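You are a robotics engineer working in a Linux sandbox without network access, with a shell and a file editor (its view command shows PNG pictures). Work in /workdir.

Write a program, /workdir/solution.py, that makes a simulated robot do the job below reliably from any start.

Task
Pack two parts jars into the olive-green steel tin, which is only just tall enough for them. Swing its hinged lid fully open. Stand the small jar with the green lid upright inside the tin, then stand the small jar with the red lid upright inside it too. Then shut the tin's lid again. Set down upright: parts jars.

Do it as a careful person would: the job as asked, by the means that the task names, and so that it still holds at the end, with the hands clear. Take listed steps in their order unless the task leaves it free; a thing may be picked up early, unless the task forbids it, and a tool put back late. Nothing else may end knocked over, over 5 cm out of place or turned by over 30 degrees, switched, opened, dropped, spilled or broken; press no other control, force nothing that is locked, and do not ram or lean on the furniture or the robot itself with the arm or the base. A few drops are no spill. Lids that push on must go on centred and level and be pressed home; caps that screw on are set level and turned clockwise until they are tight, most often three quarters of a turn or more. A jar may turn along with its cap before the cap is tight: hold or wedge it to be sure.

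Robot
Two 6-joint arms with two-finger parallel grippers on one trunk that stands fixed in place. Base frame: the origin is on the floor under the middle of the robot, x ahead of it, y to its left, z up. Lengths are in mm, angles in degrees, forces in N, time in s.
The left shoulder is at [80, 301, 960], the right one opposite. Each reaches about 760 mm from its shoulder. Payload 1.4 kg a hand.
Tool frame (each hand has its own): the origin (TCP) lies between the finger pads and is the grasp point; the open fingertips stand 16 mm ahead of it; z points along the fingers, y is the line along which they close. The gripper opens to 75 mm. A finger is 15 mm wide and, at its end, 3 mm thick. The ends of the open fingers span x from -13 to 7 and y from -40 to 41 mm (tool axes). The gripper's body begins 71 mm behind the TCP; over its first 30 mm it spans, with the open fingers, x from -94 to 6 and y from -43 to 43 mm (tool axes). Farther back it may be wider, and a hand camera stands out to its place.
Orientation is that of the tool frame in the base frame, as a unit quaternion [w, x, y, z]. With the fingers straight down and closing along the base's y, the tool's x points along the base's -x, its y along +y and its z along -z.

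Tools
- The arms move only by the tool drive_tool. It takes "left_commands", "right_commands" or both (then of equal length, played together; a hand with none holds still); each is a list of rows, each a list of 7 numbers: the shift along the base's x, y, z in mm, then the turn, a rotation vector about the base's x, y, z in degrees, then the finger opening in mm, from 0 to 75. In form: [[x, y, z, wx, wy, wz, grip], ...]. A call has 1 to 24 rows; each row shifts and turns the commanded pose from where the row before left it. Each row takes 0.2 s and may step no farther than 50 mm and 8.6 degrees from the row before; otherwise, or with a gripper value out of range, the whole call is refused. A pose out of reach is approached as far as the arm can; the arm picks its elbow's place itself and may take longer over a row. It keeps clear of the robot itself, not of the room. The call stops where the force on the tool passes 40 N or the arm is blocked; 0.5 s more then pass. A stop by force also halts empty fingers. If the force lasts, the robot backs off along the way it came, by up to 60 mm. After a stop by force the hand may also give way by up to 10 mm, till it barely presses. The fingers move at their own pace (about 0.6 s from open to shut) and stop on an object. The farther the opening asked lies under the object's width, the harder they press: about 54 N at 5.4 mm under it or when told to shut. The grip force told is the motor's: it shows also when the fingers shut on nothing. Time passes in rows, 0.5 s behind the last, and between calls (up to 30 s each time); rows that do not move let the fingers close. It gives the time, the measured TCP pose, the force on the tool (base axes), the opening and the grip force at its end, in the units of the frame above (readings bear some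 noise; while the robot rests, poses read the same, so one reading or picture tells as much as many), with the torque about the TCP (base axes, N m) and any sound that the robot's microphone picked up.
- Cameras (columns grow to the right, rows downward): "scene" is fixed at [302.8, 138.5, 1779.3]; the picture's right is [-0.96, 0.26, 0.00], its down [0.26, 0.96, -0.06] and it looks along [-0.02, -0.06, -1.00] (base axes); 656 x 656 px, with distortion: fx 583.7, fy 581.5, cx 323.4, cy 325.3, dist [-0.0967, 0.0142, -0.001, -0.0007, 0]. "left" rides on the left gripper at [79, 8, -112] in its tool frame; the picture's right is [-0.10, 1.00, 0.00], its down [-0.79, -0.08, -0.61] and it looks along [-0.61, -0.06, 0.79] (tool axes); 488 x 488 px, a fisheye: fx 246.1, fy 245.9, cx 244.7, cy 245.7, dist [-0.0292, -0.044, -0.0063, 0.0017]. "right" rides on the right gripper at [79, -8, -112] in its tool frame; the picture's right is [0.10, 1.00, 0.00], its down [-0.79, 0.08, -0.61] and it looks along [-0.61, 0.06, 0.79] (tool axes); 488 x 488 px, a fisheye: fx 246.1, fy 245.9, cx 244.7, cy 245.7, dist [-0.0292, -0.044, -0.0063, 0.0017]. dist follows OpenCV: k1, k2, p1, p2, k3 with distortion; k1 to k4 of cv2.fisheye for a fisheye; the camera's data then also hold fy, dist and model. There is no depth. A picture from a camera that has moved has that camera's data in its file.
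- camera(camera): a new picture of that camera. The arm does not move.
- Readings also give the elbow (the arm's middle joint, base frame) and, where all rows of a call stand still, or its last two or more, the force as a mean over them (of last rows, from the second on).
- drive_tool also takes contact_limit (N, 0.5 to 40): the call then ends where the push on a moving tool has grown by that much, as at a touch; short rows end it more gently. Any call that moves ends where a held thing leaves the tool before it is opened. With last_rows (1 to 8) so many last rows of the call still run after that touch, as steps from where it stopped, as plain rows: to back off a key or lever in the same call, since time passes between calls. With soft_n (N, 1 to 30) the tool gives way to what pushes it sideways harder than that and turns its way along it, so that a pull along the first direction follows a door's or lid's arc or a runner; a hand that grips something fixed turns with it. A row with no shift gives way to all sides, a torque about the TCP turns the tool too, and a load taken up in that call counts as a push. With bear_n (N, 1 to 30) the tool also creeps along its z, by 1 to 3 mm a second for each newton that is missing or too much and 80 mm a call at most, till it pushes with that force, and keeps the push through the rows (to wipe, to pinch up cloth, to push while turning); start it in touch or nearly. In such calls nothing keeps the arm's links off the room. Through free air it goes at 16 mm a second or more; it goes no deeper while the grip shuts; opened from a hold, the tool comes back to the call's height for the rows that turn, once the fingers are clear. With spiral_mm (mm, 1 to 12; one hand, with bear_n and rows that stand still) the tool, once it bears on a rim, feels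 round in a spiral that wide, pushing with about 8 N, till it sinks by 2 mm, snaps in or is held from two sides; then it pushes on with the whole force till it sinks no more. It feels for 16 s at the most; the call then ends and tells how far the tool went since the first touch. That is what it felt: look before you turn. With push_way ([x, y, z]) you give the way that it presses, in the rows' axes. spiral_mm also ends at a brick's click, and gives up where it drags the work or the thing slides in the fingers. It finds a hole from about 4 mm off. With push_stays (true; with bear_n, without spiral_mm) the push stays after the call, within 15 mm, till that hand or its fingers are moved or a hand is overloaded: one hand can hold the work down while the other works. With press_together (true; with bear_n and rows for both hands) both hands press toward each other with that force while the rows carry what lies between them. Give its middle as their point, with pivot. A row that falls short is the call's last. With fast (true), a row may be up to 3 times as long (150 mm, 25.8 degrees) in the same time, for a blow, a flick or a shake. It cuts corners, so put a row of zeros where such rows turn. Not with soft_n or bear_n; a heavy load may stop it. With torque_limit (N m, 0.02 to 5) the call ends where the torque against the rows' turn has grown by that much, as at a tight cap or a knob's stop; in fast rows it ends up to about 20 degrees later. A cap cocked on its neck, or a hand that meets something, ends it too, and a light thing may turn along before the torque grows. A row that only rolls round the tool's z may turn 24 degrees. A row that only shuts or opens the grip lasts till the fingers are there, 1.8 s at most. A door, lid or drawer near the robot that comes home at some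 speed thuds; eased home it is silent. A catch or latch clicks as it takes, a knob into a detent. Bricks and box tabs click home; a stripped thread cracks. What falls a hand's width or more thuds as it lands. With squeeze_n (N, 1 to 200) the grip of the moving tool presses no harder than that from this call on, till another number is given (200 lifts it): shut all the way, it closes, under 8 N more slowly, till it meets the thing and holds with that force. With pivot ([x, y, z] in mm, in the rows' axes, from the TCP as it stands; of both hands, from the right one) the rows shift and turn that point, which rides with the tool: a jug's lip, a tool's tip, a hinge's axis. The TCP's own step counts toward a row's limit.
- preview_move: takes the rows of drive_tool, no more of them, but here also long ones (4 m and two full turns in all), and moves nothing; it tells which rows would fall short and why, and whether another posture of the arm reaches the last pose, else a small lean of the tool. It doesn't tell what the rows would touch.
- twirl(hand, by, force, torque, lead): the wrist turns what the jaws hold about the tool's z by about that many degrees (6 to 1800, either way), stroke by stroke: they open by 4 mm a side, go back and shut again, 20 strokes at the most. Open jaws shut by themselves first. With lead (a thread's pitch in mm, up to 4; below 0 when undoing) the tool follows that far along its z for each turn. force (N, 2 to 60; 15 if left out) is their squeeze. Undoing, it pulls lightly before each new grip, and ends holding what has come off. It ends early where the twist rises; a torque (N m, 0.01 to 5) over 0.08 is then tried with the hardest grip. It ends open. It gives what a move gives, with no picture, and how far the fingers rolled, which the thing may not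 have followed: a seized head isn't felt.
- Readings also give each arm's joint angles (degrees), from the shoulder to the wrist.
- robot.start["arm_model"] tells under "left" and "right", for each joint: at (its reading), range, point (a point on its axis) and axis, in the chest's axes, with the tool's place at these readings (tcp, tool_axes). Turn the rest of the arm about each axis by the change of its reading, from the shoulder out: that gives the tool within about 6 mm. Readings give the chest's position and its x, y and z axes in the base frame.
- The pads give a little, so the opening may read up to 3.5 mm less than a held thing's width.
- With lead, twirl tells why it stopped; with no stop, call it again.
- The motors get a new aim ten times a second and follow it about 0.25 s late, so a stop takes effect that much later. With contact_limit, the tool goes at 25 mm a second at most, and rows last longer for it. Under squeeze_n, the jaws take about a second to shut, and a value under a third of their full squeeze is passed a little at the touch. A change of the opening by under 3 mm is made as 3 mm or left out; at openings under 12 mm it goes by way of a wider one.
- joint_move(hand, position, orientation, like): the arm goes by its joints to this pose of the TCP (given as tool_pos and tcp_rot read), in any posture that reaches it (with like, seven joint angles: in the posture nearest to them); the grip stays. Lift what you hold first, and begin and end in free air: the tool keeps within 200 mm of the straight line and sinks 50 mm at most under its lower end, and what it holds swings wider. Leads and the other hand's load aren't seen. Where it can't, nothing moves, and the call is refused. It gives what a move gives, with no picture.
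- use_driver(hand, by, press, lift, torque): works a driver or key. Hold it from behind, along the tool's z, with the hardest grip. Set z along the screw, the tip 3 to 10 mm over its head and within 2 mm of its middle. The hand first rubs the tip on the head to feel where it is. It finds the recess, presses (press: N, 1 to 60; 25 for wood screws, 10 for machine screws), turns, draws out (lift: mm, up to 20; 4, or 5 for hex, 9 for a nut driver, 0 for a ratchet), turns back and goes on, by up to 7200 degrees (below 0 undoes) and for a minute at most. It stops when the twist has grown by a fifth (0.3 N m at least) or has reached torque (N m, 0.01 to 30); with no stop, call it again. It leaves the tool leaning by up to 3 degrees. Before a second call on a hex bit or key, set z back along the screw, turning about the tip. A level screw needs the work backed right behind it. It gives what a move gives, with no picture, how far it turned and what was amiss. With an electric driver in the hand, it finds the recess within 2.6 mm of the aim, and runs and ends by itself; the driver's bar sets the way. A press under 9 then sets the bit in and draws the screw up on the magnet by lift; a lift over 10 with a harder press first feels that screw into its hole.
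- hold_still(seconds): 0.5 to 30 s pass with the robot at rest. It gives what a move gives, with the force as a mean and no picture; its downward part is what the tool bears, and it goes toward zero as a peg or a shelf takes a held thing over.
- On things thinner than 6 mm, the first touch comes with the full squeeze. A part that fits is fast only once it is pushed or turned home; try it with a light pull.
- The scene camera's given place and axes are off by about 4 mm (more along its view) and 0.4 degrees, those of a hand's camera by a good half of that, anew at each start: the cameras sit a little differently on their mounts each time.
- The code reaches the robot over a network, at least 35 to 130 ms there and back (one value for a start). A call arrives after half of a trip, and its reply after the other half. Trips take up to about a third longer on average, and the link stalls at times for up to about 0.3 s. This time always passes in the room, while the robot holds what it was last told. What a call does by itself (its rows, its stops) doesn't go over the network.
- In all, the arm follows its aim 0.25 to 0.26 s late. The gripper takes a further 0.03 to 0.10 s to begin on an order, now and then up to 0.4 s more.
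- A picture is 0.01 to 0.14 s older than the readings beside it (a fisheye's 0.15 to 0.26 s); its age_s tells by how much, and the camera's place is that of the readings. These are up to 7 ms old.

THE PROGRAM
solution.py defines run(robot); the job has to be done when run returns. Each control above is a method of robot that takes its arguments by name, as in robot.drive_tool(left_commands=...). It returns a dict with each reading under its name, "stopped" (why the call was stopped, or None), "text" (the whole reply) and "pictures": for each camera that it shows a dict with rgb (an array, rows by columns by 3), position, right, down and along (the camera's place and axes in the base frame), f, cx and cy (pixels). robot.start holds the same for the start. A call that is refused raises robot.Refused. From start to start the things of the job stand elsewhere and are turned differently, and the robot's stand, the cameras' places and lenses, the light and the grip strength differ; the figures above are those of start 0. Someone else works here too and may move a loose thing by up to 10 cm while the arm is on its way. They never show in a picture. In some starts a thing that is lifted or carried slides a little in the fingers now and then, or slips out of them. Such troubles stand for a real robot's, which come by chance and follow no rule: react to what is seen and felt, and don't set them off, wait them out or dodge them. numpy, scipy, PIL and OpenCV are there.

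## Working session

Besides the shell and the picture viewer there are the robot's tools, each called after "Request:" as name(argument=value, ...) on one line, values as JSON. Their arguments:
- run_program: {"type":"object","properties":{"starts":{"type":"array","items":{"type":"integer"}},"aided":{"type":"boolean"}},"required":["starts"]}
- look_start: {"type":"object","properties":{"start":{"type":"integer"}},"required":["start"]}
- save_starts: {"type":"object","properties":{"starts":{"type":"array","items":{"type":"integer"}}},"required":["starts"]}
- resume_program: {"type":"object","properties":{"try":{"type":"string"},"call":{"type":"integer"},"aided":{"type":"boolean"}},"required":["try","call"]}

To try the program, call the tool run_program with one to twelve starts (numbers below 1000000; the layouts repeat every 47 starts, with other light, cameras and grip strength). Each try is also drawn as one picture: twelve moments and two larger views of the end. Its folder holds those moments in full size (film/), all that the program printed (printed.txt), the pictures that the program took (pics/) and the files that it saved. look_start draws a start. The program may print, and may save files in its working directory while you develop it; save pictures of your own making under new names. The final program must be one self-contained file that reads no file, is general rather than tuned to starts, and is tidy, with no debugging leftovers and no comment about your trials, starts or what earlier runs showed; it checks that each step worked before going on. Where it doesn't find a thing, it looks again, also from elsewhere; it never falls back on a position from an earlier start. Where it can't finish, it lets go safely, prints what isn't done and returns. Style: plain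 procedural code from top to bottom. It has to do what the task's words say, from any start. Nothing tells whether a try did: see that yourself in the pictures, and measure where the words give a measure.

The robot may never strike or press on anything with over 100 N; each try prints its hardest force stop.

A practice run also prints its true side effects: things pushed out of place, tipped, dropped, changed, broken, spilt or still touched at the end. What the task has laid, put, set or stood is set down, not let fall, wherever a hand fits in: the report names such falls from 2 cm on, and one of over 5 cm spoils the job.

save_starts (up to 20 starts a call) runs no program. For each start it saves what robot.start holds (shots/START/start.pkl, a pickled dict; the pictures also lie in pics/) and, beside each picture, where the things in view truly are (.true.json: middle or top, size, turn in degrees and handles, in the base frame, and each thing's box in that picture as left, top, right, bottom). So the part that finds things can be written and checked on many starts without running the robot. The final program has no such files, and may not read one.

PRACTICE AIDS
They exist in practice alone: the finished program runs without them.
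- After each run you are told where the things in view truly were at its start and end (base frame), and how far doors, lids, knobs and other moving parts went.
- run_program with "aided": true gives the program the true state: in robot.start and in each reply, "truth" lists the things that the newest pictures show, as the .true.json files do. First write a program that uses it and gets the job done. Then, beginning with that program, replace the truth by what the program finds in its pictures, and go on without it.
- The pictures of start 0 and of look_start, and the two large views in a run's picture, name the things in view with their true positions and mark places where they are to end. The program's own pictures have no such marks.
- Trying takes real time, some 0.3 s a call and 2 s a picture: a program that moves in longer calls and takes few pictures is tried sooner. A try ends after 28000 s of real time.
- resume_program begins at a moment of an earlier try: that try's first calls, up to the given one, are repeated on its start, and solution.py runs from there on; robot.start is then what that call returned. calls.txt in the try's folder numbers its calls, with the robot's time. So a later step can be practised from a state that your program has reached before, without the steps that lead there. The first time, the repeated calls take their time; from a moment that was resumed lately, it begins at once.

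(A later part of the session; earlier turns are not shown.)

```bash
cd /workdir && wc -l src/*.py solution.py && cat dev/build.sh && cat dev/log.py && cat src/e_job.py
```

```text
   165 src/a_geometry.py
   381 src/b_vision.py
   396 src/c_planning.py
   223 src/d_motion.py
   371 src/e_job.py
  1603 solution.py
  3139 total
#!/bin/sh
# build.sh [python statement for dev, e.g. "FAULT=dict(seed=0,colours=['red'],rows=(10,40))"]
cd /workdir && cat src/[a-e]_*.py dev/log.py > solution.py && echo "$1" >> solution.py && python3 -c "exec(open('solution.py').read())"


# ---- development logging
import pickle as _pk, time as _tm
np.set_printoptions(precision=1, suppress=True, linewidth=220)
DEV_FIND = False
_S = {'rig': None, 'n': 0, 'f': None}
def _fmt(a):
    if isinstance(a, (float, np.floating)): return f'{a:.2f}'
    if isinstance(a, dict): return '{' + ' '.join(f'{k}:{_fmt(v)}' for k, v in a.items()) + '}'
    if isinstance(a, (tuple, list)): return '(' + ' '.join(_fmt(v) for v in a) + ')'
    return ' '.join(str(a).split())
def LOG(*a):
    if _S['f'] is None: _S['f'] = open('log.txt', 'w')
    t = _S['rig']['reading']['t'] if _S['rig'] else 0
    _S['f'].write(f'{t:6.1f} ' + ' '.join(_fmt(x) for x in a) + '\n'); _S['f'].flush()
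_make_rig = make_rig
def make_rig(robot):
    _S['rig'] = _make_rig(robot); return _S['rig']
def _truth(r):
    t = r.get('truth')
    if not t: return
    t = t.get('things', t) if isinstance(t, dict) else t
    out = []
    for x in t:
        n = x['name']
        if n == 'battery tin lid': out.append(f"lid={x.get('now')}")
        elif n in ('steel battery tin', 'green jar lid', 'red jar lid') and 'centre' in x:
            out.append(f"{n.split()[0]}={x['centre']} yaw {x.get('yaw')}" + (f" tilt {x['tilt']}" if x.get('tilt') else ''))
    LOG('     TRUTH', ' '.join(out))
class _Spy:
    def __init__(self, robot): self.r = robot; self.start = robot.start; self.Refused = robot.Refused; self.calls = 0
    def camera(self, camera):
        r = self.r.camera(camera=camera); _S['n'] += 1; self.calls += 1
        _pk.dump({'pic': r['pictures'][camera], 'cam': camera, 'r': {k: v for k, v in _S['rig']['reading'].items() if k != 'pictures'},
                  'truth': r.get('truth'), 'err': {h: JOINT_ERROR[h].copy() for h in HANDS}}, open(f"snap{_S['n']:03d}.pkl", 'wb'))
        LOG('SNAP', _S['n'], camera, 'call', self.calls); _truth(r)
        return r
    def joint_move(self, **k):
        self.calls += 1; LOG('NOTE', 'joint_move'); return self.r.joint_move(**k)
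    def drive_tool(self, **k):
        if FAULT:
            r = _fault(self, k)
            if r is not None: return r
        r = self.r.drive_tool(**k); self.calls += 1
        if 'heard' in r['text']: LOG('HEARD', r['text'][r['text'].index('heard'):][:60])
        return r
FAULT = None
def _fault(spy, k):
    hand = 'left' if 'left_commands' in k else 'right'; rows = k[hand + '_commands']; load = _S['rig']['load'][hand]
    if 'plan' not in _S:
        rnd = np.random.default_rng(int(abs(spy.start['left_tool_pos'][0] * 10 + spy.start['right_tool_pos'][1] * 70)) + FAULT['seed'])
        _S['plan'] = [str(rnd.choice(FAULT['colours'])), int(rnd.integers(*FAULT['rows']))]; LOG('NOTE', 'fault plan', _S['plan'])
    if load is None or load[0] != _S['plan'][0] or rows[0][6] > 0: return None
    n = _S['plan'][1]; _S['plan'][1] -= len(rows)
    if n >= len(rows): return None
    _S['plan'][0] = None
    rows = [list(x) for x in rows[:n + 3]]
    for x in rows[n:]: x[6] = 62.0
    spy.r.drive_tool(**{hand + '_commands': rows[:24]}); spy.calls += 2
    r = spy.r.drive_tool(**{hand + '_commands': [[0, 0, 0, 0, 0, 0, 62.0]] * 2 + [[0, 0, 0, 0, 0, 0, 0.0]] * 4})
    LOG('NOTE', 'FAULT drop', r[hand + '_tool_pos'], r[hand + '_width'])
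    return {**r, 'stopped': 'the held thing left the tool'}
_run = run
def run(robot):
    _run(_Spy(robot)); LOG('END cpu', _tm.process_time())


# ---------------------------------------------------------------- looking the bench over

PARK_SWINGS = (35.0, 65.0, 10.0, -15.0, 90.0)
SEARCH_POSTURES = ((-25.0, 25.0), (-55.0, 10.0), (-10.0, 5.0), (10.0, 30.0))


def folded(hand, outward, tilt=10.0):
    """Joint angles with the arm drawn in, swung outward by this much, and the fingers tilted forward."""
    return np.array([outward if hand == "left" else -outward, -5.0, 100.0, 85.0 - tilt, 0.0, 0.0])


def parks_for(rig, hand):
    """Parking postures, sorted by how much of the bench they hide from the scene camera."""
    eye = np.array(rig["robot"].start["pictures"]["scene"]["position"], float)
    ways = unit(np.array([(x, y, BENCH + 50) for x in range(200, 751, 50) for y in range(-400, 341, 50)]) - eye)
    hidden = []
    for order, swing in enumerate(PARK_SWINGS):
        centres, radii = body_balls(hand, tool_pose(hand, folded(hand, swing)), JAR_OPENING)
        misses = np.linalg.norm(np.cross(ways[:, None], centres - eye), axis=-1) - radii
        hidden.append((misses.min(1) < 10).sum() + order)
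    return [folded(hand, PARK_SWINGS[index]) for index in np.argsort(hidden)]


def park(rig, world, hand, joints):
    """Take up a posture, with a load kept level; where no clear way is found, rise first."""
    if is_holding(rig, hand):
        now = joints_of(rig, hand)
        joints = np.array([*joints[:3], min(now[1:4].sum() - joints[1:3].sum(), 85.0), *now[4:]])
    if np.abs(joints_of(rig, hand) - joints).max() < 6 or travel(rig, world, hand, joints):
        return True
    return move(rig, hand, [shifted(pose_of(rig, hand), 50 * UP)]) and travel(rig, world, hand, joints)


def swing_arms_aside(rig, world):
    for hand in HANDS:
        if joints_of(rig, hand)[0] * np.sign(ARM_BASE[hand][1]) < PARK_SWINGS[0] - 8:
            park(rig, world, hand, folded(hand, PARK_SWINGS[0]))


def views_of_bench(rig, world):
    """Views from ever more places: from the scene camera past the parked arms, then from the hands."""
    for choice in (0, 1):
        for hand in HANDS:
            park(rig, world, hand, parks_for(rig, hand)[choice])
        yield look(rig, "scene")
    for swing, tilt in SEARCH_POSTURES:
        for hand in HANDS:
            swing_arms_aside(rig, world)
            if not is_holding(rig, hand) and park(rig, world, hand, folded(hand, swing, tilt)):
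                yield look(rig, hand)


def survey(rig, world):
    """Find tin and jars anew. Returns what could not be found."""
    tin, jars = None, {}
    held = [rig["load"][hand][0] for hand in HANDS if is_holding(rig, hand)]
    for view in views_of_bench(rig, world):
        likely = (0.0, LID_OPEN) if world["angle"] < 50 else (LID_OPEN, 0.0)
        ajar = (20.0, 50.0, 80.0) if view["from hand"] else (80.0,)
        tin = tin or find_tin(view, likely, world["tin"] if world["bare"] else None) or find_tin(view, ajar)
        for colour in ("green", "red", "blue"):
            known = colour in jars or colour in held or colour in world["packed"] and (view["from hand"] or world["angle"] < 50)
            jar = None if known else find_jar(view, colour)
            if jar is not None:
                jars[colour] = jar
        missing = [f"the {colour} jar" for colour in loose_jars(world) if colour not in jars and colour not in held]
        missing += [] if tin else ["the tin"]
        if not missing:
            break
    if tin:
        # A jar that turns up in the tin has fallen in. It counts as packed only after a try to stand it there properly.
        expected = [colour for colour, jar in world["jars"].items() if stands_in_tin(world, jar)]
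        remembered = with_tin(world, tin[0])["jars"]
        world["tin"] = tin[0]
        world["angle"] = (world["angle"] + tin[1]) / 2 if abs(tin[1] - world["angle"]) < 6 else tin[1]
        world["jars"] = {**{colour: remembered[colour] for colour in world["packed"]}, **jars}
        world["packed"] = [colour for colour, jar in world["jars"].items() if colour in expected and stands_in_tin(world, jar)]
        for place in [tin[0][:3, 3]] + [middle_of(jar) for colour, jar in jars.items() if colour != "blue" and not is_inside(world, jar)]:
            if all(np.linalg.norm(place[:2] - other) > 40 for other in world["bare"]):
                world["bare"].append(place[:2])
    LOG('survey', missing, tin and (tin[0][:2, 3], yaw_of(tin[0]), tin[1]), {c: j[:3, 3] for c, j in world["jars"].items()}, world["packed"])
    swing_arms_aside(rig, world)
    return missing


def sight_tin(rig, world, hand, view, learn=False, angle_slack=2.0):
    """Bring the world into line with the tin as this hand's camera shows it. False if it is not there.

    A first sight (learn) also shows the errors of the arm. One that is far off may as well mean that
    the tin has been moved, so it is believed only after the scene camera has looked again.
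    """
    angles = [world["angle"] + d for d in (0, -8, -16, 8) if abs(d) <= angle_slack]
    found = locate_tin(view, world["tin"], angles, angle_slack, either_way=learn and world["angle"] < 3)
    if found is None:
        return False
    tin, angle = found
    if turn_between(tin, world["tin"]) > 90:
        world["tin"] = world["tin"] @ HALF_TURN
        return False
    if learn:
        far_off = np.linalg.norm((tin - world["tin"])[:3, 3]) > 26 or turn_between(tin, world["tin"]) > 9
        world["in doubt"] = far_off and not world["in doubt"]
        if world["in doubt"]:
            return False
        tin = calibrate(rig, hand, tin, world["tin"]) @ tin
        for colour, jar in world["jars"].items():
            world["jars"][colour] = jar if is_inside(world, jar) else shifted(jar, (tin - world["tin"])[:3, 3])
    world.update(with_tin(world, tin), angle=angle)
    return True


# ---------------------------------------------------------------- the lid

def back_away(rig, hand, distance):
    pose = pose_of(rig, hand)
    return move(rig, hand, [backed_off(pose, d) for d in np.linspace(0, distance, 5)[1:]])


def bar_place(tin, angle):
    return apply(lid_frame(tin, angle), [BAR])[0]


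def pinch_handle(rig, world, hand, way, step, end_angle):
    """Find the handle with the hand's camera and pinch its bar. Returns the way as planned anew, or None."""
    rig["opening"][hand] = BAR_OPENING + 16
    if not travel(rig, world, hand, nearest_joints(hand, backed_off(way[0], 60))):
        return None
    for distance in (60, 28):
        if distance < 60:
            rig["opening"][hand] = BAR_OPENING
            settle(rig, hand, backed_off(way[0], distance))
        expected = bar_place(world["tin"], world["angle"])
        if not sight_tin(rig, world, hand, look(rig, hand), learn=distance == 60, angle_slack=4.0 if world["angle"] > 3 else 1.0):
            back_away(rig, hand, 65 - distance)
            return None
        better = plan_lead(world, world["tin"] @ step, end_angle, (hand,), way[0], least_room=2.5)[2] if distance == 60 else None
        way = shifted(way, bar_place(world["tin"], world["angle"]) - expected) if better is None else better

    arrived = settle(rig, hand, backed_off(way[0], 14), 2.5) and settle(rig, hand, way[0])
    held = arrived and 3.0 < set_fingers(rig, hand, 0.0, 12 if abs(end_angle - world["angle"]) > 3 else 20) < 9.0
    LOG('pinch', held, width_of(rig, hand), (pose_of(rig, hand) - way[0])[:3, 3])
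    if not held:
        set_fingers(rig, hand, BAR_OPENING)
        back_away(rig, hand, 55)
    return way if held else None


def lead_handle(rig, world, end_tin, end_angle):
    """Pinch the handle's bar, lead it till tin and lid stand as asked, and let go. False if it was not touched."""
    _, hand, way = plan_lead(world, end_tin, end_angle)
    if hand is None:
        _, hand, way = plan_lead(world, end_tin, end_angle, least_room=2.5)
    step = np.linalg.inv(world["tin"]) @ end_tin
    if hand is None:
        return False
    first, way = way[0], pinch_handle(rig, world, hand, way, step, end_angle)
    if way is None:
        FAILED_POSES[hand].append(first)
        return False

    led = move(rig, hand, way[:-2], 9.0)
    ending = way[-2:]
    if led and end_angle == LID_OPEN:
        # Led past its stop, the lid would tip the light tin and spring back; so the rest of the way is measured.
        world["angle"] += (end_angle - world["angle"]) * (len(way) - 3) / (len(way) - 1)
        if sight_tin(rig, world, hand, look(rig, hand), angle_slack=8.0):
            rest = bar_place(world["tin"], LID_OPEN + 1.0) - bar_place(world["tin"], world["angle"])
            ending = [make_pose(pose_of(rig, hand)[:3, 3] + rest, way[-1][:3, :3])]
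    led = led and move(rig, hand, ending, 2.5)
    if led and end_angle == 0.0:
        settle(rig, hand, ending[-1], 3.0)
    LOG('led', led, width_of(rig, hand), (pose_of(rig, hand) - ending[-1])[:3, 3])
    world.update(with_tin(world, world["tin"] @ step), angle=end_angle)
    set_fingers(rig, hand, BAR_OPENING)
    back_away(rig, hand, 55)
    view = look(rig, hand)
    if not sight_tin(rig, world, hand, view, angle_slack=3.0 if end_angle < 3 else 8.0):
        world["angle"] = LID_OPEN / 2
    return True


# ---------------------------------------------------------------- the jars

def take_jar(rig, world, colour, hand, grip):
    """Find a jar with the hand's camera, grip it, and lift it clear."""
    rig["opening"][hand], lift = pick_manner(world, colour)[:2]
    if not travel(rig, world, hand, nearest_joints(hand, backed_off(grip, 65))):
        return False
    for distance in (65, 32):
        if distance < 65:
            move(rig, hand, [backed_off(grip, 60), backed_off(grip, distance)])
            settle(rig, hand, backed_off(grip, distance))
        known = world["jars"][colour]
        jar = locate_jar(look(rig, hand), colour, known, 45 if distance == 65 else 12)
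        if jar is None and distance < 65 and is_inside(world, known):
            break   # from this near, the tin's wall may hide it
        if jar is not None:
            yaw = turn_vector(jar[:3, :3] @ known[:3, :3].T)[2]
            world["jars"][colour] = jar = make_pose(jar[:3, 3], turn_about(UP, yaw) @ known[:3, :3])
            grip = jar @ np.linalg.inv(known) @ grip
        if jar is None or np.linalg.norm((jar - known)[:3, 3]) > 28 and np.isinf(pick_cost(world, colour, hand, grip[None], 2.5)):
            back_away(rig, hand, 70 - distance)
            return False

    arrived = settle(rig, hand, backed_off(grip, 15), 2.5) and settle(rig, hand, grip)
    if arrived:
        # The fingers close slowly and lightly at first, so as not to jolt the parts in the jar.
        for opening, squeeze in ((NARROW_OPENING, 200), (0.0, 4), (0.0, 18), (0.0, 200)):
            set_fingers(rig, hand, opening, squeeze)
    held = arrived and 38.0 < width_of(rig, hand) < 50.0
    LOG('grip', held, width_of(rig, hand), rig["reading"][hand + "_gripper_force"], (pose_of(rig, hand) - grip)[:3, 3])
    if not held:
        set_fingers(rig, hand, pick_manner(world, colour)[0])
        back_away(rig, hand, 65)
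        return False
    rig["load"][hand] = (colour, np.linalg.inv(pose_of(rig, hand)) @ world["jars"].pop(colour))
    move(rig, hand, [shifted(pose_of(rig, hand), height * UP) for height in np.linspace(0, lift, 5)[1:]])
    return is_holding(rig, hand)


def sight_load(rig, hand):
    """See how the jar sits in the fingers. Returns the view, in which the jar is masked."""
    view, tool = look(rig, hand), pose_of(rig, hand)
    colour, carried = rig["load"][hand]
    jar = locate_jar(view["bare"], colour, tool @ carried, 6, (8, 3, 8, 3, 8, 3), tool[:3, :3])
    if jar is not None:
        rig["load"][hand] = (colour, np.linalg.inv(tool) @ jar)
    return masked(view, *jar_balls(tool @ rig["load"][hand][1]))


def set_jar_down(rig, world, hand, release, height):
    """Lower the carried jar from this height till it stands, let go, and rise. False if something is in its way."""
    colour, carried = rig["load"][hand]
    lowered = all(settle(rig, hand, shifted(release, h * UP), 2.5) and is_holding(rig, hand) for h in (height, height / 2, 14.0))
    if lowered:
        move(rig, hand, [shifted(release, -5.0 * UP)], 5.0)
        lowered = (pose_of(rig, hand) - release)[2, 3] < 8.0 and is_holding(rig, hand)
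    LOG('lowered', lowered, width_of(rig, hand), (pose_of(rig, hand) - release)[:3, 3], rig["reading"][hand + "_force"])
    here = pose_of(rig, hand)
    if lowered:
        drive(rig, hand, [joints_of(rig, hand)])
        set_fingers(rig, hand, RELEASE_OPENING)
        world["jars"][colour] = here @ carried
    move(rig, hand, [shifted(here, h * UP) for h in np.linspace(0, release[2, 3] + height - here[2, 3], 6)[1:]])
    return lowered


def stand_in_tin(rig, world, hand, release):
    """Stand the carried jar in the tin, at or near this pose of the tool, and see that it stands there."""
    colour, carried = rig["load"][hand]
    sides = (-1, 1) if world["packed"] else (np.sign(into(world["tin"], (release @ carried)[:3, 3])[0]),)
    for attempt in range(4):
        if not travel(rig, world, hand, nearest_joints(hand, shifted(release, OVER_RIM * UP))) or not is_holding(rig, hand):
            return False
        if not sight_tin(rig, world, hand, sight_load(rig, hand), learn=attempt == 0, angle_slack=4.0):
            return False
        release = plan_release(world, hand, rig["load"][hand][1], *slots_in(world, colour, sides), release)
        if release is None:
            return False
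        above = shifted(release, OVER_RIM * UP)
        in_place = np.linalg.norm((above - pose_of(rig, hand))[:2, 3]) < 14 and turn_between(above, pose_of(rig, hand)) < 11
        if in_place and set_jar_down(rig, world, hand, release, OVER_RIM):
            jar = locate_jar(look(rig, hand), colour, world["jars"][colour], 12, (10, 10, 8, 4, 4, 0), outline=cap_outline)
            if jar is not None and abs(into(world["tin"], jar[:3, 3])[2] - 2 - JAR_HEIGHT) < 8 and stands_in_tin(world, jar):
                world["jars"][colour] = jar
                world["packed"].append(colour)
            return colour in world["packed"]
    return False


def put_on_bench(rig, world, hand, near=None):
    """Put the carried jar on a bare spot, at or near this pose of the tool; upright, if its hold allows."""
    sight_load(rig, hand)
    colour, carried = rig["load"][hand]
    for lying_yaws in (None, range(0, 360, 15)):
        release = plan_release(world, hand, carried, *spots_on_bench(world, colour, world["bare"], lying_yaws), near)
        if release is not None:
            arrived = travel(rig, world, hand, nearest_joints(hand, shifted(release, 45 * UP)))
            return arrived and is_holding(rig, hand) and set_jar_down(rig, world, hand, release, 45.0)
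    return False


def rise_from_lost_jar(rig, world, hand, colour):
    """A jar that has slipped out lies somewhere under the hand, which therefore leaves straight upward."""
    if colour not in world["jars"] and not is_holding(rig, hand):
        here = pose_of(rig, hand)
        move(rig, hand, [shifted(here, height * UP) for height in np.linspace(0, max(BENCH + 150 - here[2, 3], 0), 5)[1:]])


def pack_next_jar(rig, world):
    """Take the next jar into the tin, or to a spot from which that can be done. False if there is no way."""
    colour = loose_jars(world)[0]
    transfer, stand = plan_packing(world)[1] or plan_packing(world, 2.5)[1], stand_in_tin
    if transfer is None and not stands_in_tin(world, world["jars"][colour]):
        transfer, stand = plan_relay(world, colour)[1], put_on_bench
    if transfer is None and not is_upright(world["jars"][colour]):
        transfer = plan_turning(world, colour)[1]
    if transfer is None:
        return False
    _, hand, grip, _, release = transfer
    LOG('NOTE', 'transfer', colour, hand, transfer[0], stand.__name__, np.degrees(np.arcsin(-release[2, 0])))
    if not take_jar(rig, world, colour, hand, grip):
        FAILED_POSES[hand].append(grip)
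    elif not stand(rig, world, hand, release):
        FAILED_POSES[hand].append(release)
    rise_from_lost_jar(rig, world, hand, colour)
    return True


def deal_with_load(rig, world, hand, patient):
    """A jar is still in the hand: try the tin again where it now stands, or else put the jar down."""
    colour, carried = rig["load"][hand]
    release = None
    if patient and world["angle"] > 85 and colour == loose_jars(world)[0]:
        release = plan_release(world, hand, carried, *slots_in(world, colour))
    if release is None:
        put_on_bench(rig, world, hand)
    else:
        stand_in_tin(rig, world, hand, release)
    rise_from_lost_jar(rig, world, hand, colour)


# ---------------------------------------------------------------- the job

def give_up(rig, world, reason):
    """Put down what is still held, draw the arms back, and say what is left to do."""
    for hand in HANDS * 3:
        if is_holding(rig, hand):
            put_on_bench(rig, world, hand)
    swing_arms_aside(rig, world)
    left = [f"the {colour} jar does not stand in the tin" for colour in loose_jars(world)]
    left += ["the lid is not shut"] if world["angle"] > 3.0 else []
    print(f"Not done, as {reason}: " + ", ".join(left or ["the tin is not back in its place"]) + ".")


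def run(robot):
    rig = make_rig(robot)
    world = {"tin": make_pose([0, 0, -1000.0]), "angle": 0.0, "jars": {}, "packed": [], "bare": [], "in doubt": False}
    home = last_tin = None
    touched = False
    swings = carries = stuck = 0
    for _ in range(30):
        missing = survey(rig, world)
        loaded = [hand for hand in HANDS if is_holding(rig, hand)]
        if missing and not loaded:
            return give_up(rig, world, " and ".join(missing) + " could not be found")
        home = world["tin"] if home is None else home if touched else world["tin"] @ np.linalg.inv(last_tin) @ home
        last_tin, touched = world["tin"], False
        carries = carries + 1 if loaded else 0
        if loaded:
            deal_with_load(rig, world, loaded[0], carries < 3 and not missing)
        elif loose_jars(world) and world["angle"] < LID_OPEN - 3.5 - 3 * max(swings - 1, 0):
            place = plan_tin_place(world) if world["angle"] < 5 else world["tin"]
            touched = lead_handle(rig, world, place, LID_OPEN if place is world["tin"] else 0.0)
            swings = swings + touched if world["angle"] > 80 else 0
        elif loose_jars(world):
            stuck = 0 if pack_next_jar(rig, world) else stuck + 1
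            if stuck > 2:
                return give_up(rig, world, f"no hand can take the {loose_jars(world)[0]} jar into the tin")
            if stuck == 2 and plan_tin_place({**world, "angle": 0.0}) is not world["tin"]:
                touched = lead_handle(rig, world, world["tin"], -1.0)
        elif world["angle"] > 3.0:
            touched = lead_handle(rig, world, world["tin"], -1.0)
        elif np.linalg.norm((world["tin"] - home)[:2, 3]) > 22 or turn_between(world["tin"], home) > 12:
            touched = lead_handle(rig, world, home, 0.0)
        else:
            print("Done: both jars stand in the tin and its lid is shut.")
            return
    give_up(rig, world, "too many steps have failed")
```

```bash
cd /workdir && cat src/a_geometry.py src/d_motion.py
```

```text
"""Open the olive tin, stand the green-lidded and the red-lidded jar in it, and shut it again.

Lengths are in mm. Poses are 4 x 4 matrices. The tin's frame stands on the bench under its middle,
with x along the hinge and y toward the hinge. A jar's frame lies in the middle of its lid's top.
"""
import contextlib

import cv2
import numpy as np
from scipy.spatial.transform import Rotation

BENCH = 750.0
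TIN_HALF = np.array([75.0, 55.0, 31.0])
HINGE = np.array([0.0, 57.0, 63.0])
LID_MIDDLE = np.array([0.0, -57.4, -3.5])   # seen from the hinge, with the lid shut
LID_HALF = np.array([77.3, 56.9, 5.0])
BAR = np.array([0.0, -87.0, 22.2])          # the handle's bar, seen from the hinge
BAR_HALF = 22.0
BAR_RADIUS = 3.0
ROD = np.array([0.0, 1.2, 0.3])             # the hinge's rod
ROD_HALF = 60.0
ROD_RADIUS = 2.6
LID_OPEN = 100.0
JAR_RADIUS = 23.0
JAR_HEIGHT = 58.0
CAP_RADIUS = 22.5
CAP_HEIGHT = 11.0

HANDS = ("left", "right")
ARM_BASE = {"left": np.array([60.0, 300.0, 960.0]), "right": np.array([60.0, -300.0, 960.0])}
ARM_BALLS = 11
JOINT_ERROR = {hand: np.zeros(6) for hand in HANDS}   # true minus read angles, learnt from the hands' cameras
UP = np.array([0.0, 0.0, 1.0])
HALF_TURN = np.diag([-1.0, -1.0, 1.0, 1.0])


# ---------------------------------------------------------------- poses

def turn(vector):
    """Rotation matrices from rotation vectors in degrees."""
    vector = np.radians(np.asarray(vector, float))
    angle = np.linalg.norm(vector, axis=-1)[..., None, None]
    cross = np.cross(np.eye(3), vector[..., None, :]) / (angle + 1e-12)
    return np.eye(3) + np.sin(angle) * cross + (1 - np.cos(angle)) * cross @ cross


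def turn_about(axis, degrees):
    return turn(np.asarray(degrees, float)[..., None] * np.asarray(axis, float))


def turn_vector(rot):
    rot = np.asarray(rot)
    return np.degrees(Rotation.from_matrix(rot.reshape(-1, 3, 3)).as_rotvec()).reshape(rot.shape[:-1])


def make_pose(place, rot=np.eye(3)):
    place, rot = np.asarray(place, float), np.asarray(rot, float)
    pose = np.zeros(np.broadcast_shapes(place.shape[:-1], rot.shape[:-2]) + (4, 4))
    pose[..., :3, :3] = rot
    pose[..., :3, 3] = place
    pose[..., 3, 3] = 1.0
    return pose


def shifted(pose, shift):
    return make_pose(pose[..., :3, 3] + shift, pose[..., :3, :3])


def apply(pose, points):
    return np.asarray(points, float) @ np.swapaxes(pose[..., :3, :3], -1, -2) + pose[..., None, :3, 3]


def into(pose, points):
    return (points - pose[:3, 3]) @ pose[:3, :3]


def unit(vector):
    return vector / (np.linalg.norm(vector, axis=-1, keepdims=True) + 1e-9)


def yaw_of(pose):
    return np.degrees(np.arctan2(pose[..., 1, 0], pose[..., 0, 0]))


def middle_of(jar):
    return jar[:3, 3] - JAR_HEIGHT / 2 * jar[:3, 2]


def lying_jar(middle, yaw):
    """The pose of a jar that lies on the bench over this place, with its lid toward this yaw."""
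    on_side = make_pose([*middle, BENCH + JAR_RADIUS], turn_about(UP, yaw) @ turn_about([0, 1, 0], 90))
    return on_side @ make_pose(JAR_HEIGHT / 2 * UP)


def lid_frame(tin, angle):
    """The frame at the hinge that swings with the lid."""
    return tin @ make_pose(HINGE, turn_about([-1, 0, 0], angle))


def tin_boxes(tin, angle):
    return [(tin @ make_pose([0, 0, TIN_HALF[2]]), TIN_HALF),
            (lid_frame(tin, angle) @ make_pose(LID_MIDDLE), LID_HALF)]


# ---------------------------------------------------------------- the arm's shape

def solve_arm(hand, poses, least_bend=0.0):
    """Joint angles, and the elbow and wrist points, for tool poses. Toward a pose too far away the arm just points."""
    x, z = poses[..., :3, 0], poses[..., :3, 2]
    lower_wrist = poses[..., :3, 3] - 44.0 * x - 166.3 * z
    arm = lower_wrist - ARM_BASE[hand]
    swing = np.arctan2(arm[..., 1], arm[..., 0])
    out = np.stack([np.cos(swing), np.sin(swing), 0 * swing], -1)
    pitch = np.arctan2((z * out).sum(-1), z[..., 2]) % (2 * np.pi)
    far = np.hypot(arm[..., 0], arm[..., 1]) - 20.0 - 74.0 * np.sin(pitch)
    high = arm[..., 2] - 74.0 * np.cos(pitch)
    upper, fore, crank = 264.0, np.hypot(245.0, 60.0), np.arctan2(60.0, 245.0)
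    bend = np.arccos(np.clip((far ** 2 + high ** 2 - upper ** 2 - fore ** 2) / (2 * upper * fore), -1, np.cos(np.radians(least_bend))))
    shoulder = np.arctan2(far, high) - np.arctan2(fore * np.sin(bend), upper + fore * np.cos(bend))
    side = np.arcsin(np.clip((z * np.cross(UP, out)).sum(-1), -1, 1))
    x_unrolled = np.cos(pitch)[..., None] * out - np.sin(pitch)[..., None] * UP
    roll = np.arctan2((x * np.cross(z, x_unrolled)).sum(-1), (x * x_unrolled).sum(-1))
    joints = np.degrees(np.stack([swing, shoulder, bend + crank, pitch - shoulder - bend - crank, side, roll], -1))
    elbow = ARM_BASE[hand] + (20.0 + upper * np.sin(shoulder))[..., None] * out + (upper * np.cos(shoulder))[..., None] * UP
    upper_wrist = ARM_BASE[hand] + (20.0 + far)[..., None] * out + high[..., None] * UP
    return joints, elbow, upper_wrist, lower_wrist - 70.0 * x_unrolled


def finger_balls(opening):
    """Balls (x, y, z, radius) in the tool frame that fill both wedge-shaped fingers."""
    balls = []
    for z in (14, 9, 3, -4, -12, -21, -31, -42, -53):
        radius = 1.5 + (16 - z) * 0.135
        back = np.interp(-z, [-16, 0, 20, 40, 58], [-8, -22, -43, -72, -97])
        count = int(np.ceil((7 - back - 2 * radius) / (5 + radius))) + 1
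        for x in np.linspace(back + radius, 7 - radius, count):
            balls += [(x, sign * (opening / 2 + radius), z, radius) for sign in (-1, 1)]
    return np.array(balls)


def hand_balls(hand, opening):
    """Balls in the tool frame that fill the fingers, the gripper's body and the camera on its stalk."""
    wide = opening / 2 + 16
    side = 8.0 if hand == "left" else -8.0
    balls = [(x, y, -65, 9) for x in np.linspace(-89, 0, 7) for y in (-wide, wide)]
    balls += [(x, y, -77, 14) for x in (-82, -44, -6) for y in (-31, -10, 10, 31)]
    balls += [(-44, 0, z, 31) for z in (-110, -140, -170)]
    balls += [(x, side * x / 85, -130 + x / 10, 8) for x in range(0, 75, 12)]
    balls += [(86, side, -121, 18)]
    return np.vstack([finger_balls(opening), balls])


def arm_balls(hand, poses):
    """Balls in the base frame that fill the wrist, the forearm and the upper arm."""
    _, elbow, wrist, motor = solve_arm(hand, poses)
    centres = [motor] + [wrist + (elbow - wrist) * s for s in np.linspace(0, 1, 7)]
    centres += [elbow + (ARM_BASE[hand] - elbow) * s for s in (0.25, 0.5, 0.75)]
    return np.stack(centres, -2), np.array([42.0] + [48.0] * (ARM_BALLS - 1))


def body_balls(hand, poses, opening):
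    balls = hand_balls(hand, opening)
    centres, radii = arm_balls(hand, poses)
    return np.concatenate([apply(poses, balls[:, :3]), centres], -2), np.concatenate([balls[:, 3], radii])



# ---------------------------------------------------------------- moving
# The rig is a dict: the robot, its latest reading, and for each hand the commanded pose ("aim"),
# the commanded opening, the trim that makes up for the sag of its joints, the doubt about JOINT_ERROR,
# and its load: None, or a jar's colour and its pose in the tool frame.

JOINT_LAG = np.array([0.2, 0.7, 0.35, 0.2, 0.2, 0.2])


def read_pose(rig, hand):
    w, x, y, z = rig["reading"][hand + "_tcp_rot"]
    return make_pose(rig["reading"][hand + "_tool_pos"], Rotation.from_quat([x, y, z, w]).as_matrix())


def make_rig(robot):
    rig = {"robot": robot, "reading": robot.start}
    rig["aim"] = {hand: read_pose(rig, hand) for hand in HANDS}
    rig["opening"] = {hand: JAR_OPENING for hand in HANDS}
    rig["load"] = {hand: None for hand in HANDS}
    rig["trim"] = {hand: np.zeros(6) for hand in HANDS}
    rig["doubt"] = {hand: np.diag(np.array([1.0, 1.5, 1.5, 2.0, 2.0, 3.5]) ** 2) for hand in HANDS}
    return rig


def joints_of(rig, hand):
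    return solve_arm(hand, read_pose(rig, hand))[0] + JOINT_ERROR[hand]


def pose_of(rig, hand):
    return tool_pose(hand, joints_of(rig, hand))


def width_of(rig, hand):
    return rig["reading"][hand + "_width"]


def is_holding(rig, hand):
    """Whether the hand still has its jar. A jar that has slipped out is forgotten."""
    if rig["opening"][hand] > 0.0 or width_of(rig, hand) < 36.0:
        rig["load"][hand] = None
    return rig["load"][hand] is not None


def nearest_joints(hand, poses):
    """Joint angles for poses; a pose that is out of reach is approached as far as the arm can."""
    joints = solve_arm(hand, poses, LEAST_ELBOW - 17.0)[0] - JOINT_ERROR[hand]
    return np.clip(joints, 1.5 - JOINT_LIMITS, JOINT_LIMITS - 1.5) + JOINT_ERROR[hand]


def subdivide(hand, path, step):
    """A path of joint angles cut into pieces of about this many mm, which get shorter toward both ends."""
    fine = np.vstack([path[:1]] + [np.linspace(start, end, 9)[1:] for start, end in zip(path[:-1], path[1:])])
    poses = tool_pose(hand, fine)
    shift = np.linalg.norm(np.diff(poses[:, :3, 3], axis=0), axis=1) / step
    turned = np.linalg.norm(turn_vector(poses[1:, :3, :3] @ poses[:-1, :3, :3].transpose(0, 2, 1)), axis=1) / min(step / 2, 6.0)
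    swung = np.abs(np.diff(fine[:, :3], axis=0) * [1, 1, 0.6]).max(1) / (step / 7)
    progress = np.append(0, np.cumsum(np.maximum.reduce([shift, turned, swung]) + 1e-6))
    speeds = np.convolve(np.ones(int(np.ceil(progress[-1]))), np.ones(3 if progress[-1] > 0.5 else 1))
    marks = np.append(0, np.cumsum(speeds)) / speeds.sum() * progress[-1]
    return np.stack([np.interp(marks, progress, angles) for angles in fine.T], 1)


def take_up_aim(rig, hand):
    """After a move that fell short the commanded pose is not known, so the tool's present pose is commanded."""
    reading = rig["reading"]
    rig["aim"][hand], rig["trim"][hand] = read_pose(rig, hand), np.zeros(6)
    with contextlib.suppress(rig["robot"].Refused):
        reply = rig["robot"].joint_move(hand=hand, position=reading[hand + "_tool_pos"],
                                        orientation=reading[hand + "_tcp_rot"], like=reading[hand + "_joint angles"])
        rig["reading"] = {**reply, "stopped": reading["stopped"]}


def send_rows(rig, hand, rows, **options):
    """Play rows on one hand. False where the robot stopped short."""
    for first in range(0, len(rows), 24):
        commands = [[*map(float, row), float(rig["opening"][hand])] for row in rows[first:first + 24]]
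        try:
            rig["reading"] = rig["robot"].drive_tool(**{hand + "_commands": commands}, **options)
            short = rig["reading"]["stopped"] or "out of reach" in rig["reading"]["text"]
        except rig["robot"].Refused:
            short = True
        if short:
            LOG('STOPPED', rig["reading"]["stopped"], rig["reading"]["text"][rig["reading"]["text"].find('out of reach'):][:150])
            take_up_aim(rig, hand)
            return False
    return True


def come_to_rest(rig, hand):
    for _ in range(4):
        before = read_pose(rig, hand)
        send_rows(rig, hand, np.zeros((1, 6)))
        if np.linalg.norm((read_pose(rig, hand) - before)[:3, 3]) < 1.0:
            break


def drive(rig, hand, path, step=12.0):
    """Move through a list of joint angles, leading each joint by what its friction holds back."""
    path = subdivide(hand, np.vstack([joints_of(rig, hand), *path]), step)
    lead = JOINT_LAG * np.tanh(np.diff(path, axis=0) / 0.15) + rig["trim"][hand]
    aims = tool_pose(hand, np.clip(path[1:] - JOINT_ERROR[hand] + lead, -JOINT_LIMITS, JOINT_LIMITS))
    aims = np.concatenate([[rig["aim"][hand]], aims])
    rows = np.hstack([np.diff(aims[:, :3, 3], axis=0), turn_vector(aims[1:, :3, :3] @ aims[:-1, :3, :3].transpose(0, 2, 1))])
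    parts = np.ceil(np.maximum(np.linalg.norm(rows[:, :3], axis=1) / 48, np.linalg.norm(rows[:, 3:], axis=1) / 8.2) + 1e-9)
    rows = np.repeat(rows / parts[:, None], parts.astype(int), axis=0)
    rig["aim"][hand] = aims[-1]
    return send_rows(rig, hand, np.vstack([rows, np.zeros(6)]))


def move(rig, hand, poses, step=12.0):
    return drive(rig, hand, nearest_joints(hand, np.array(poses)), step)


def settle(rig, hand, pose, tolerance=1.5):
    """Move to a pose and work off the miss that the soft joints leave."""
    goal = nearest_joints(hand, pose)
    for _ in range(4):
        if not drive(rig, hand, [goal]):
            return False
        if np.linalg.norm((pose_of(rig, hand) - tool_pose(hand, goal))[:3, 3]) > 4.0:
            come_to_rest(rig, hand)
        miss = np.linalg.norm((pose_of(rig, hand) - tool_pose(hand, goal))[:3, 3])
        if miss < tolerance or miss > 15:
            break
        rig["trim"][hand] = np.clip(rig["trim"][hand] + 0.5 * (goal - joints_of(rig, hand)), -2.0, 2.0)
    if miss >= 5.0:
        LOG('NOTE', 'settle missed', miss)
        take_up_aim(rig, hand)
    return miss < 5.0


def set_fingers(rig, hand, opening, squeeze=200):
    rig["opening"][hand] = opening
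    send_rows(rig, hand, np.zeros((3, 6)), squeeze_n=squeeze)
    return width_of(rig, hand)


def clearance_at(hand, joints, opening, obstacles, carried):
    """For each set of joint angles: the room to the known things, and the height over the clutter on the bench."""
    poses = tool_pose(hand, joints)
    centres, radii = body_balls(hand, poses, opening)
    room = gap_to_columns(hand, centres, radii) - 6.0
    if carried is not None:
        jar_centres, jar_radii = jar_balls(poses @ carried)
        centres, radii = np.concatenate([centres, jar_centres], -2), np.concatenate([radii, jar_radii])
    lowest = (centres[..., 2] - radii).min(-1)
    return np.minimum.reduce([room, gaps(centres, radii, obstacles), lowest - BENCH]), lowest - CLUTTER_TOP


def plan_travel(hand, start, goal, opening, obstacles, carried):
    """A clear way between two sets of joint angles, on which an upright jar stays so, or None.

    Three via points are bred over some rounds.
    """
    random = np.random.default_rng(0)
    level = carried is not None and all(is_upright(tool_pose(hand, end) @ carried) for end in (start, goal))
    jar_axis = carried[:3, 2] if level else np.zeros(3)
    for spread in (1.0, 1.6, 2.2):
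        mean = np.array([[0.05, 0, 0, 50], [0.5, 0, 0, 70], [0.95, 0, 0, 50]]) * [1, 1, 1, spread]
        scatter = np.tile([0.1, 35, 35, 45], (3, 1)) * spread
        kept = np.array([mean, mean * [1, 0, 0, 0]])
        for _ in range(int(4 * spread)):
            genes = np.concatenate([kept, random.normal(mean, scatter, (30, 3, 4))])
            vias = tool_pose(hand, start + genes[..., :1].clip(0, 1) * (goal - start))
            upright = turn(np.degrees(np.cross(vias[..., :3, :3] @ jar_axis, UP))) @ vias[..., :3, :3]
            vias = nearest_joints(hand, make_pose(vias[..., :3, 3] + genes[..., 1:], upright))
            paths = np.concatenate([np.tile(start, (len(vias), 1, 1)), vias, np.tile(goal, (len(vias), 1, 1))], 1)
            steps = np.diff(paths, axis=1)
            samples = paths[:, :-1, None] + steps[:, :, None] * np.arange(0.0625, 1, 0.125)[:, None]
            room, headroom = clearance_at(hand, samples, opening, obstacles, carried)
            badness = 0.12 + np.maximum(1 - room / 40, 0) ** 2 + 30 * np.maximum(1 - room / 14, 0) ** 2
            badness += 0.5 * np.clip(1 - headroom / 25, 0, 1.5) ** 2
            badness += 4.0 * ((tool_pose(hand, samples)[..., :2, :3] @ jar_axis) ** 2).sum(-1)
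            order = np.argsort((badness.mean(-1) * np.linalg.norm(steps * [7, 7, 5, 4, 3, 1.5], axis=-1)).sum(-1))
            kept = genes[order[:6]]
            mean, scatter = kept.mean(0), 0.6 * kept.std(0) + 0.4 * scatter
            if room[order[0]].min() > 30 and headroom[order[0]].min() > 15:
                break
        path = paths[order[0]]
        room = clearance_at(hand, subdivide(hand, path, 8.0), opening, obstacles, carried)[0]
        LOG('travel', hand, spread, room[0], room.min(), room[-1], tool_pose(hand, path)[1:, :3, 3].round())
        if room.min() > min(room[0] - 3, room[-1] - 3, 8.0):
            return path
    return None


def travel(rig, world, hand, goal):
    """Go to joint angles by a clear way."""
    carried = rig["load"][hand][1] if is_holding(rig, hand) else None
    opening = max(width_of(rig, hand), rig["opening"][hand])
    path = plan_travel(hand, joints_of(rig, hand), goal, opening, obstacles_in(world), carried)
    if path is None:
        return False
    return drive(rig, hand, path[1:], 30.0) or not rig["reading"]["stopped"] and np.abs(joints_of(rig, hand) - goal).max() < 5


def look(rig, camera):
    """A new view, in which the arms are masked. It holds the same view without the mask as "bare"."""
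    if camera in HANDS:
        come_to_rest(rig, camera)
    picture = rig["robot"].camera(camera=camera)["pictures"][camera]
    correction = pose_of(rig, camera) @ np.linalg.inv(read_pose(rig, camera)) if camera in HANDS else np.eye(4)
    view = bare = {**make_view(picture, correction), "from hand": camera in HANDS}
    for hand in HANDS:
        view = masked(view, *body_balls(hand, pose_of(rig, hand), width_of(rig, hand)))
    return {**view, "bare": bare}


def calibrate(rig, hand, seen, known):
    """Learn the joints' errors from a thing whose pose is known and which this hand's camera has just seen.

    Returns the correction that this brings to all that the camera has seen from here.
    """
    before = np.linalg.inv(pose_of(rig, hand))
    trials = tool_pose(hand, joints_of(rig, hand) + np.vstack([np.zeros(6), np.eye(6)])) @ before @ seen
    misses = np.hstack([(trials - known)[:, :3, 3], turn_vector(trials[:, :3, :3] @ known[:3, :3].T)])
    effect, doubt = (misses[1:] - misses[0]).T, rig["doubt"][hand] + 0.3 ** 2 * np.eye(6)
    gain = doubt @ effect.T @ np.linalg.inv(effect @ doubt @ effect.T + np.diag(np.array([12, 12, 3, 1.2, 1.2, 1.2]) ** 2))
    JOINT_ERROR[hand] = np.clip(JOINT_ERROR[hand] - gain @ misses[0], -7.0, 7.0)
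    rig["doubt"][hand] = doubt - gain @ effect @ doubt
    LOG('calibrate', hand, JOINT_ERROR[hand])
    return pose_of(rig, hand) @ before
```

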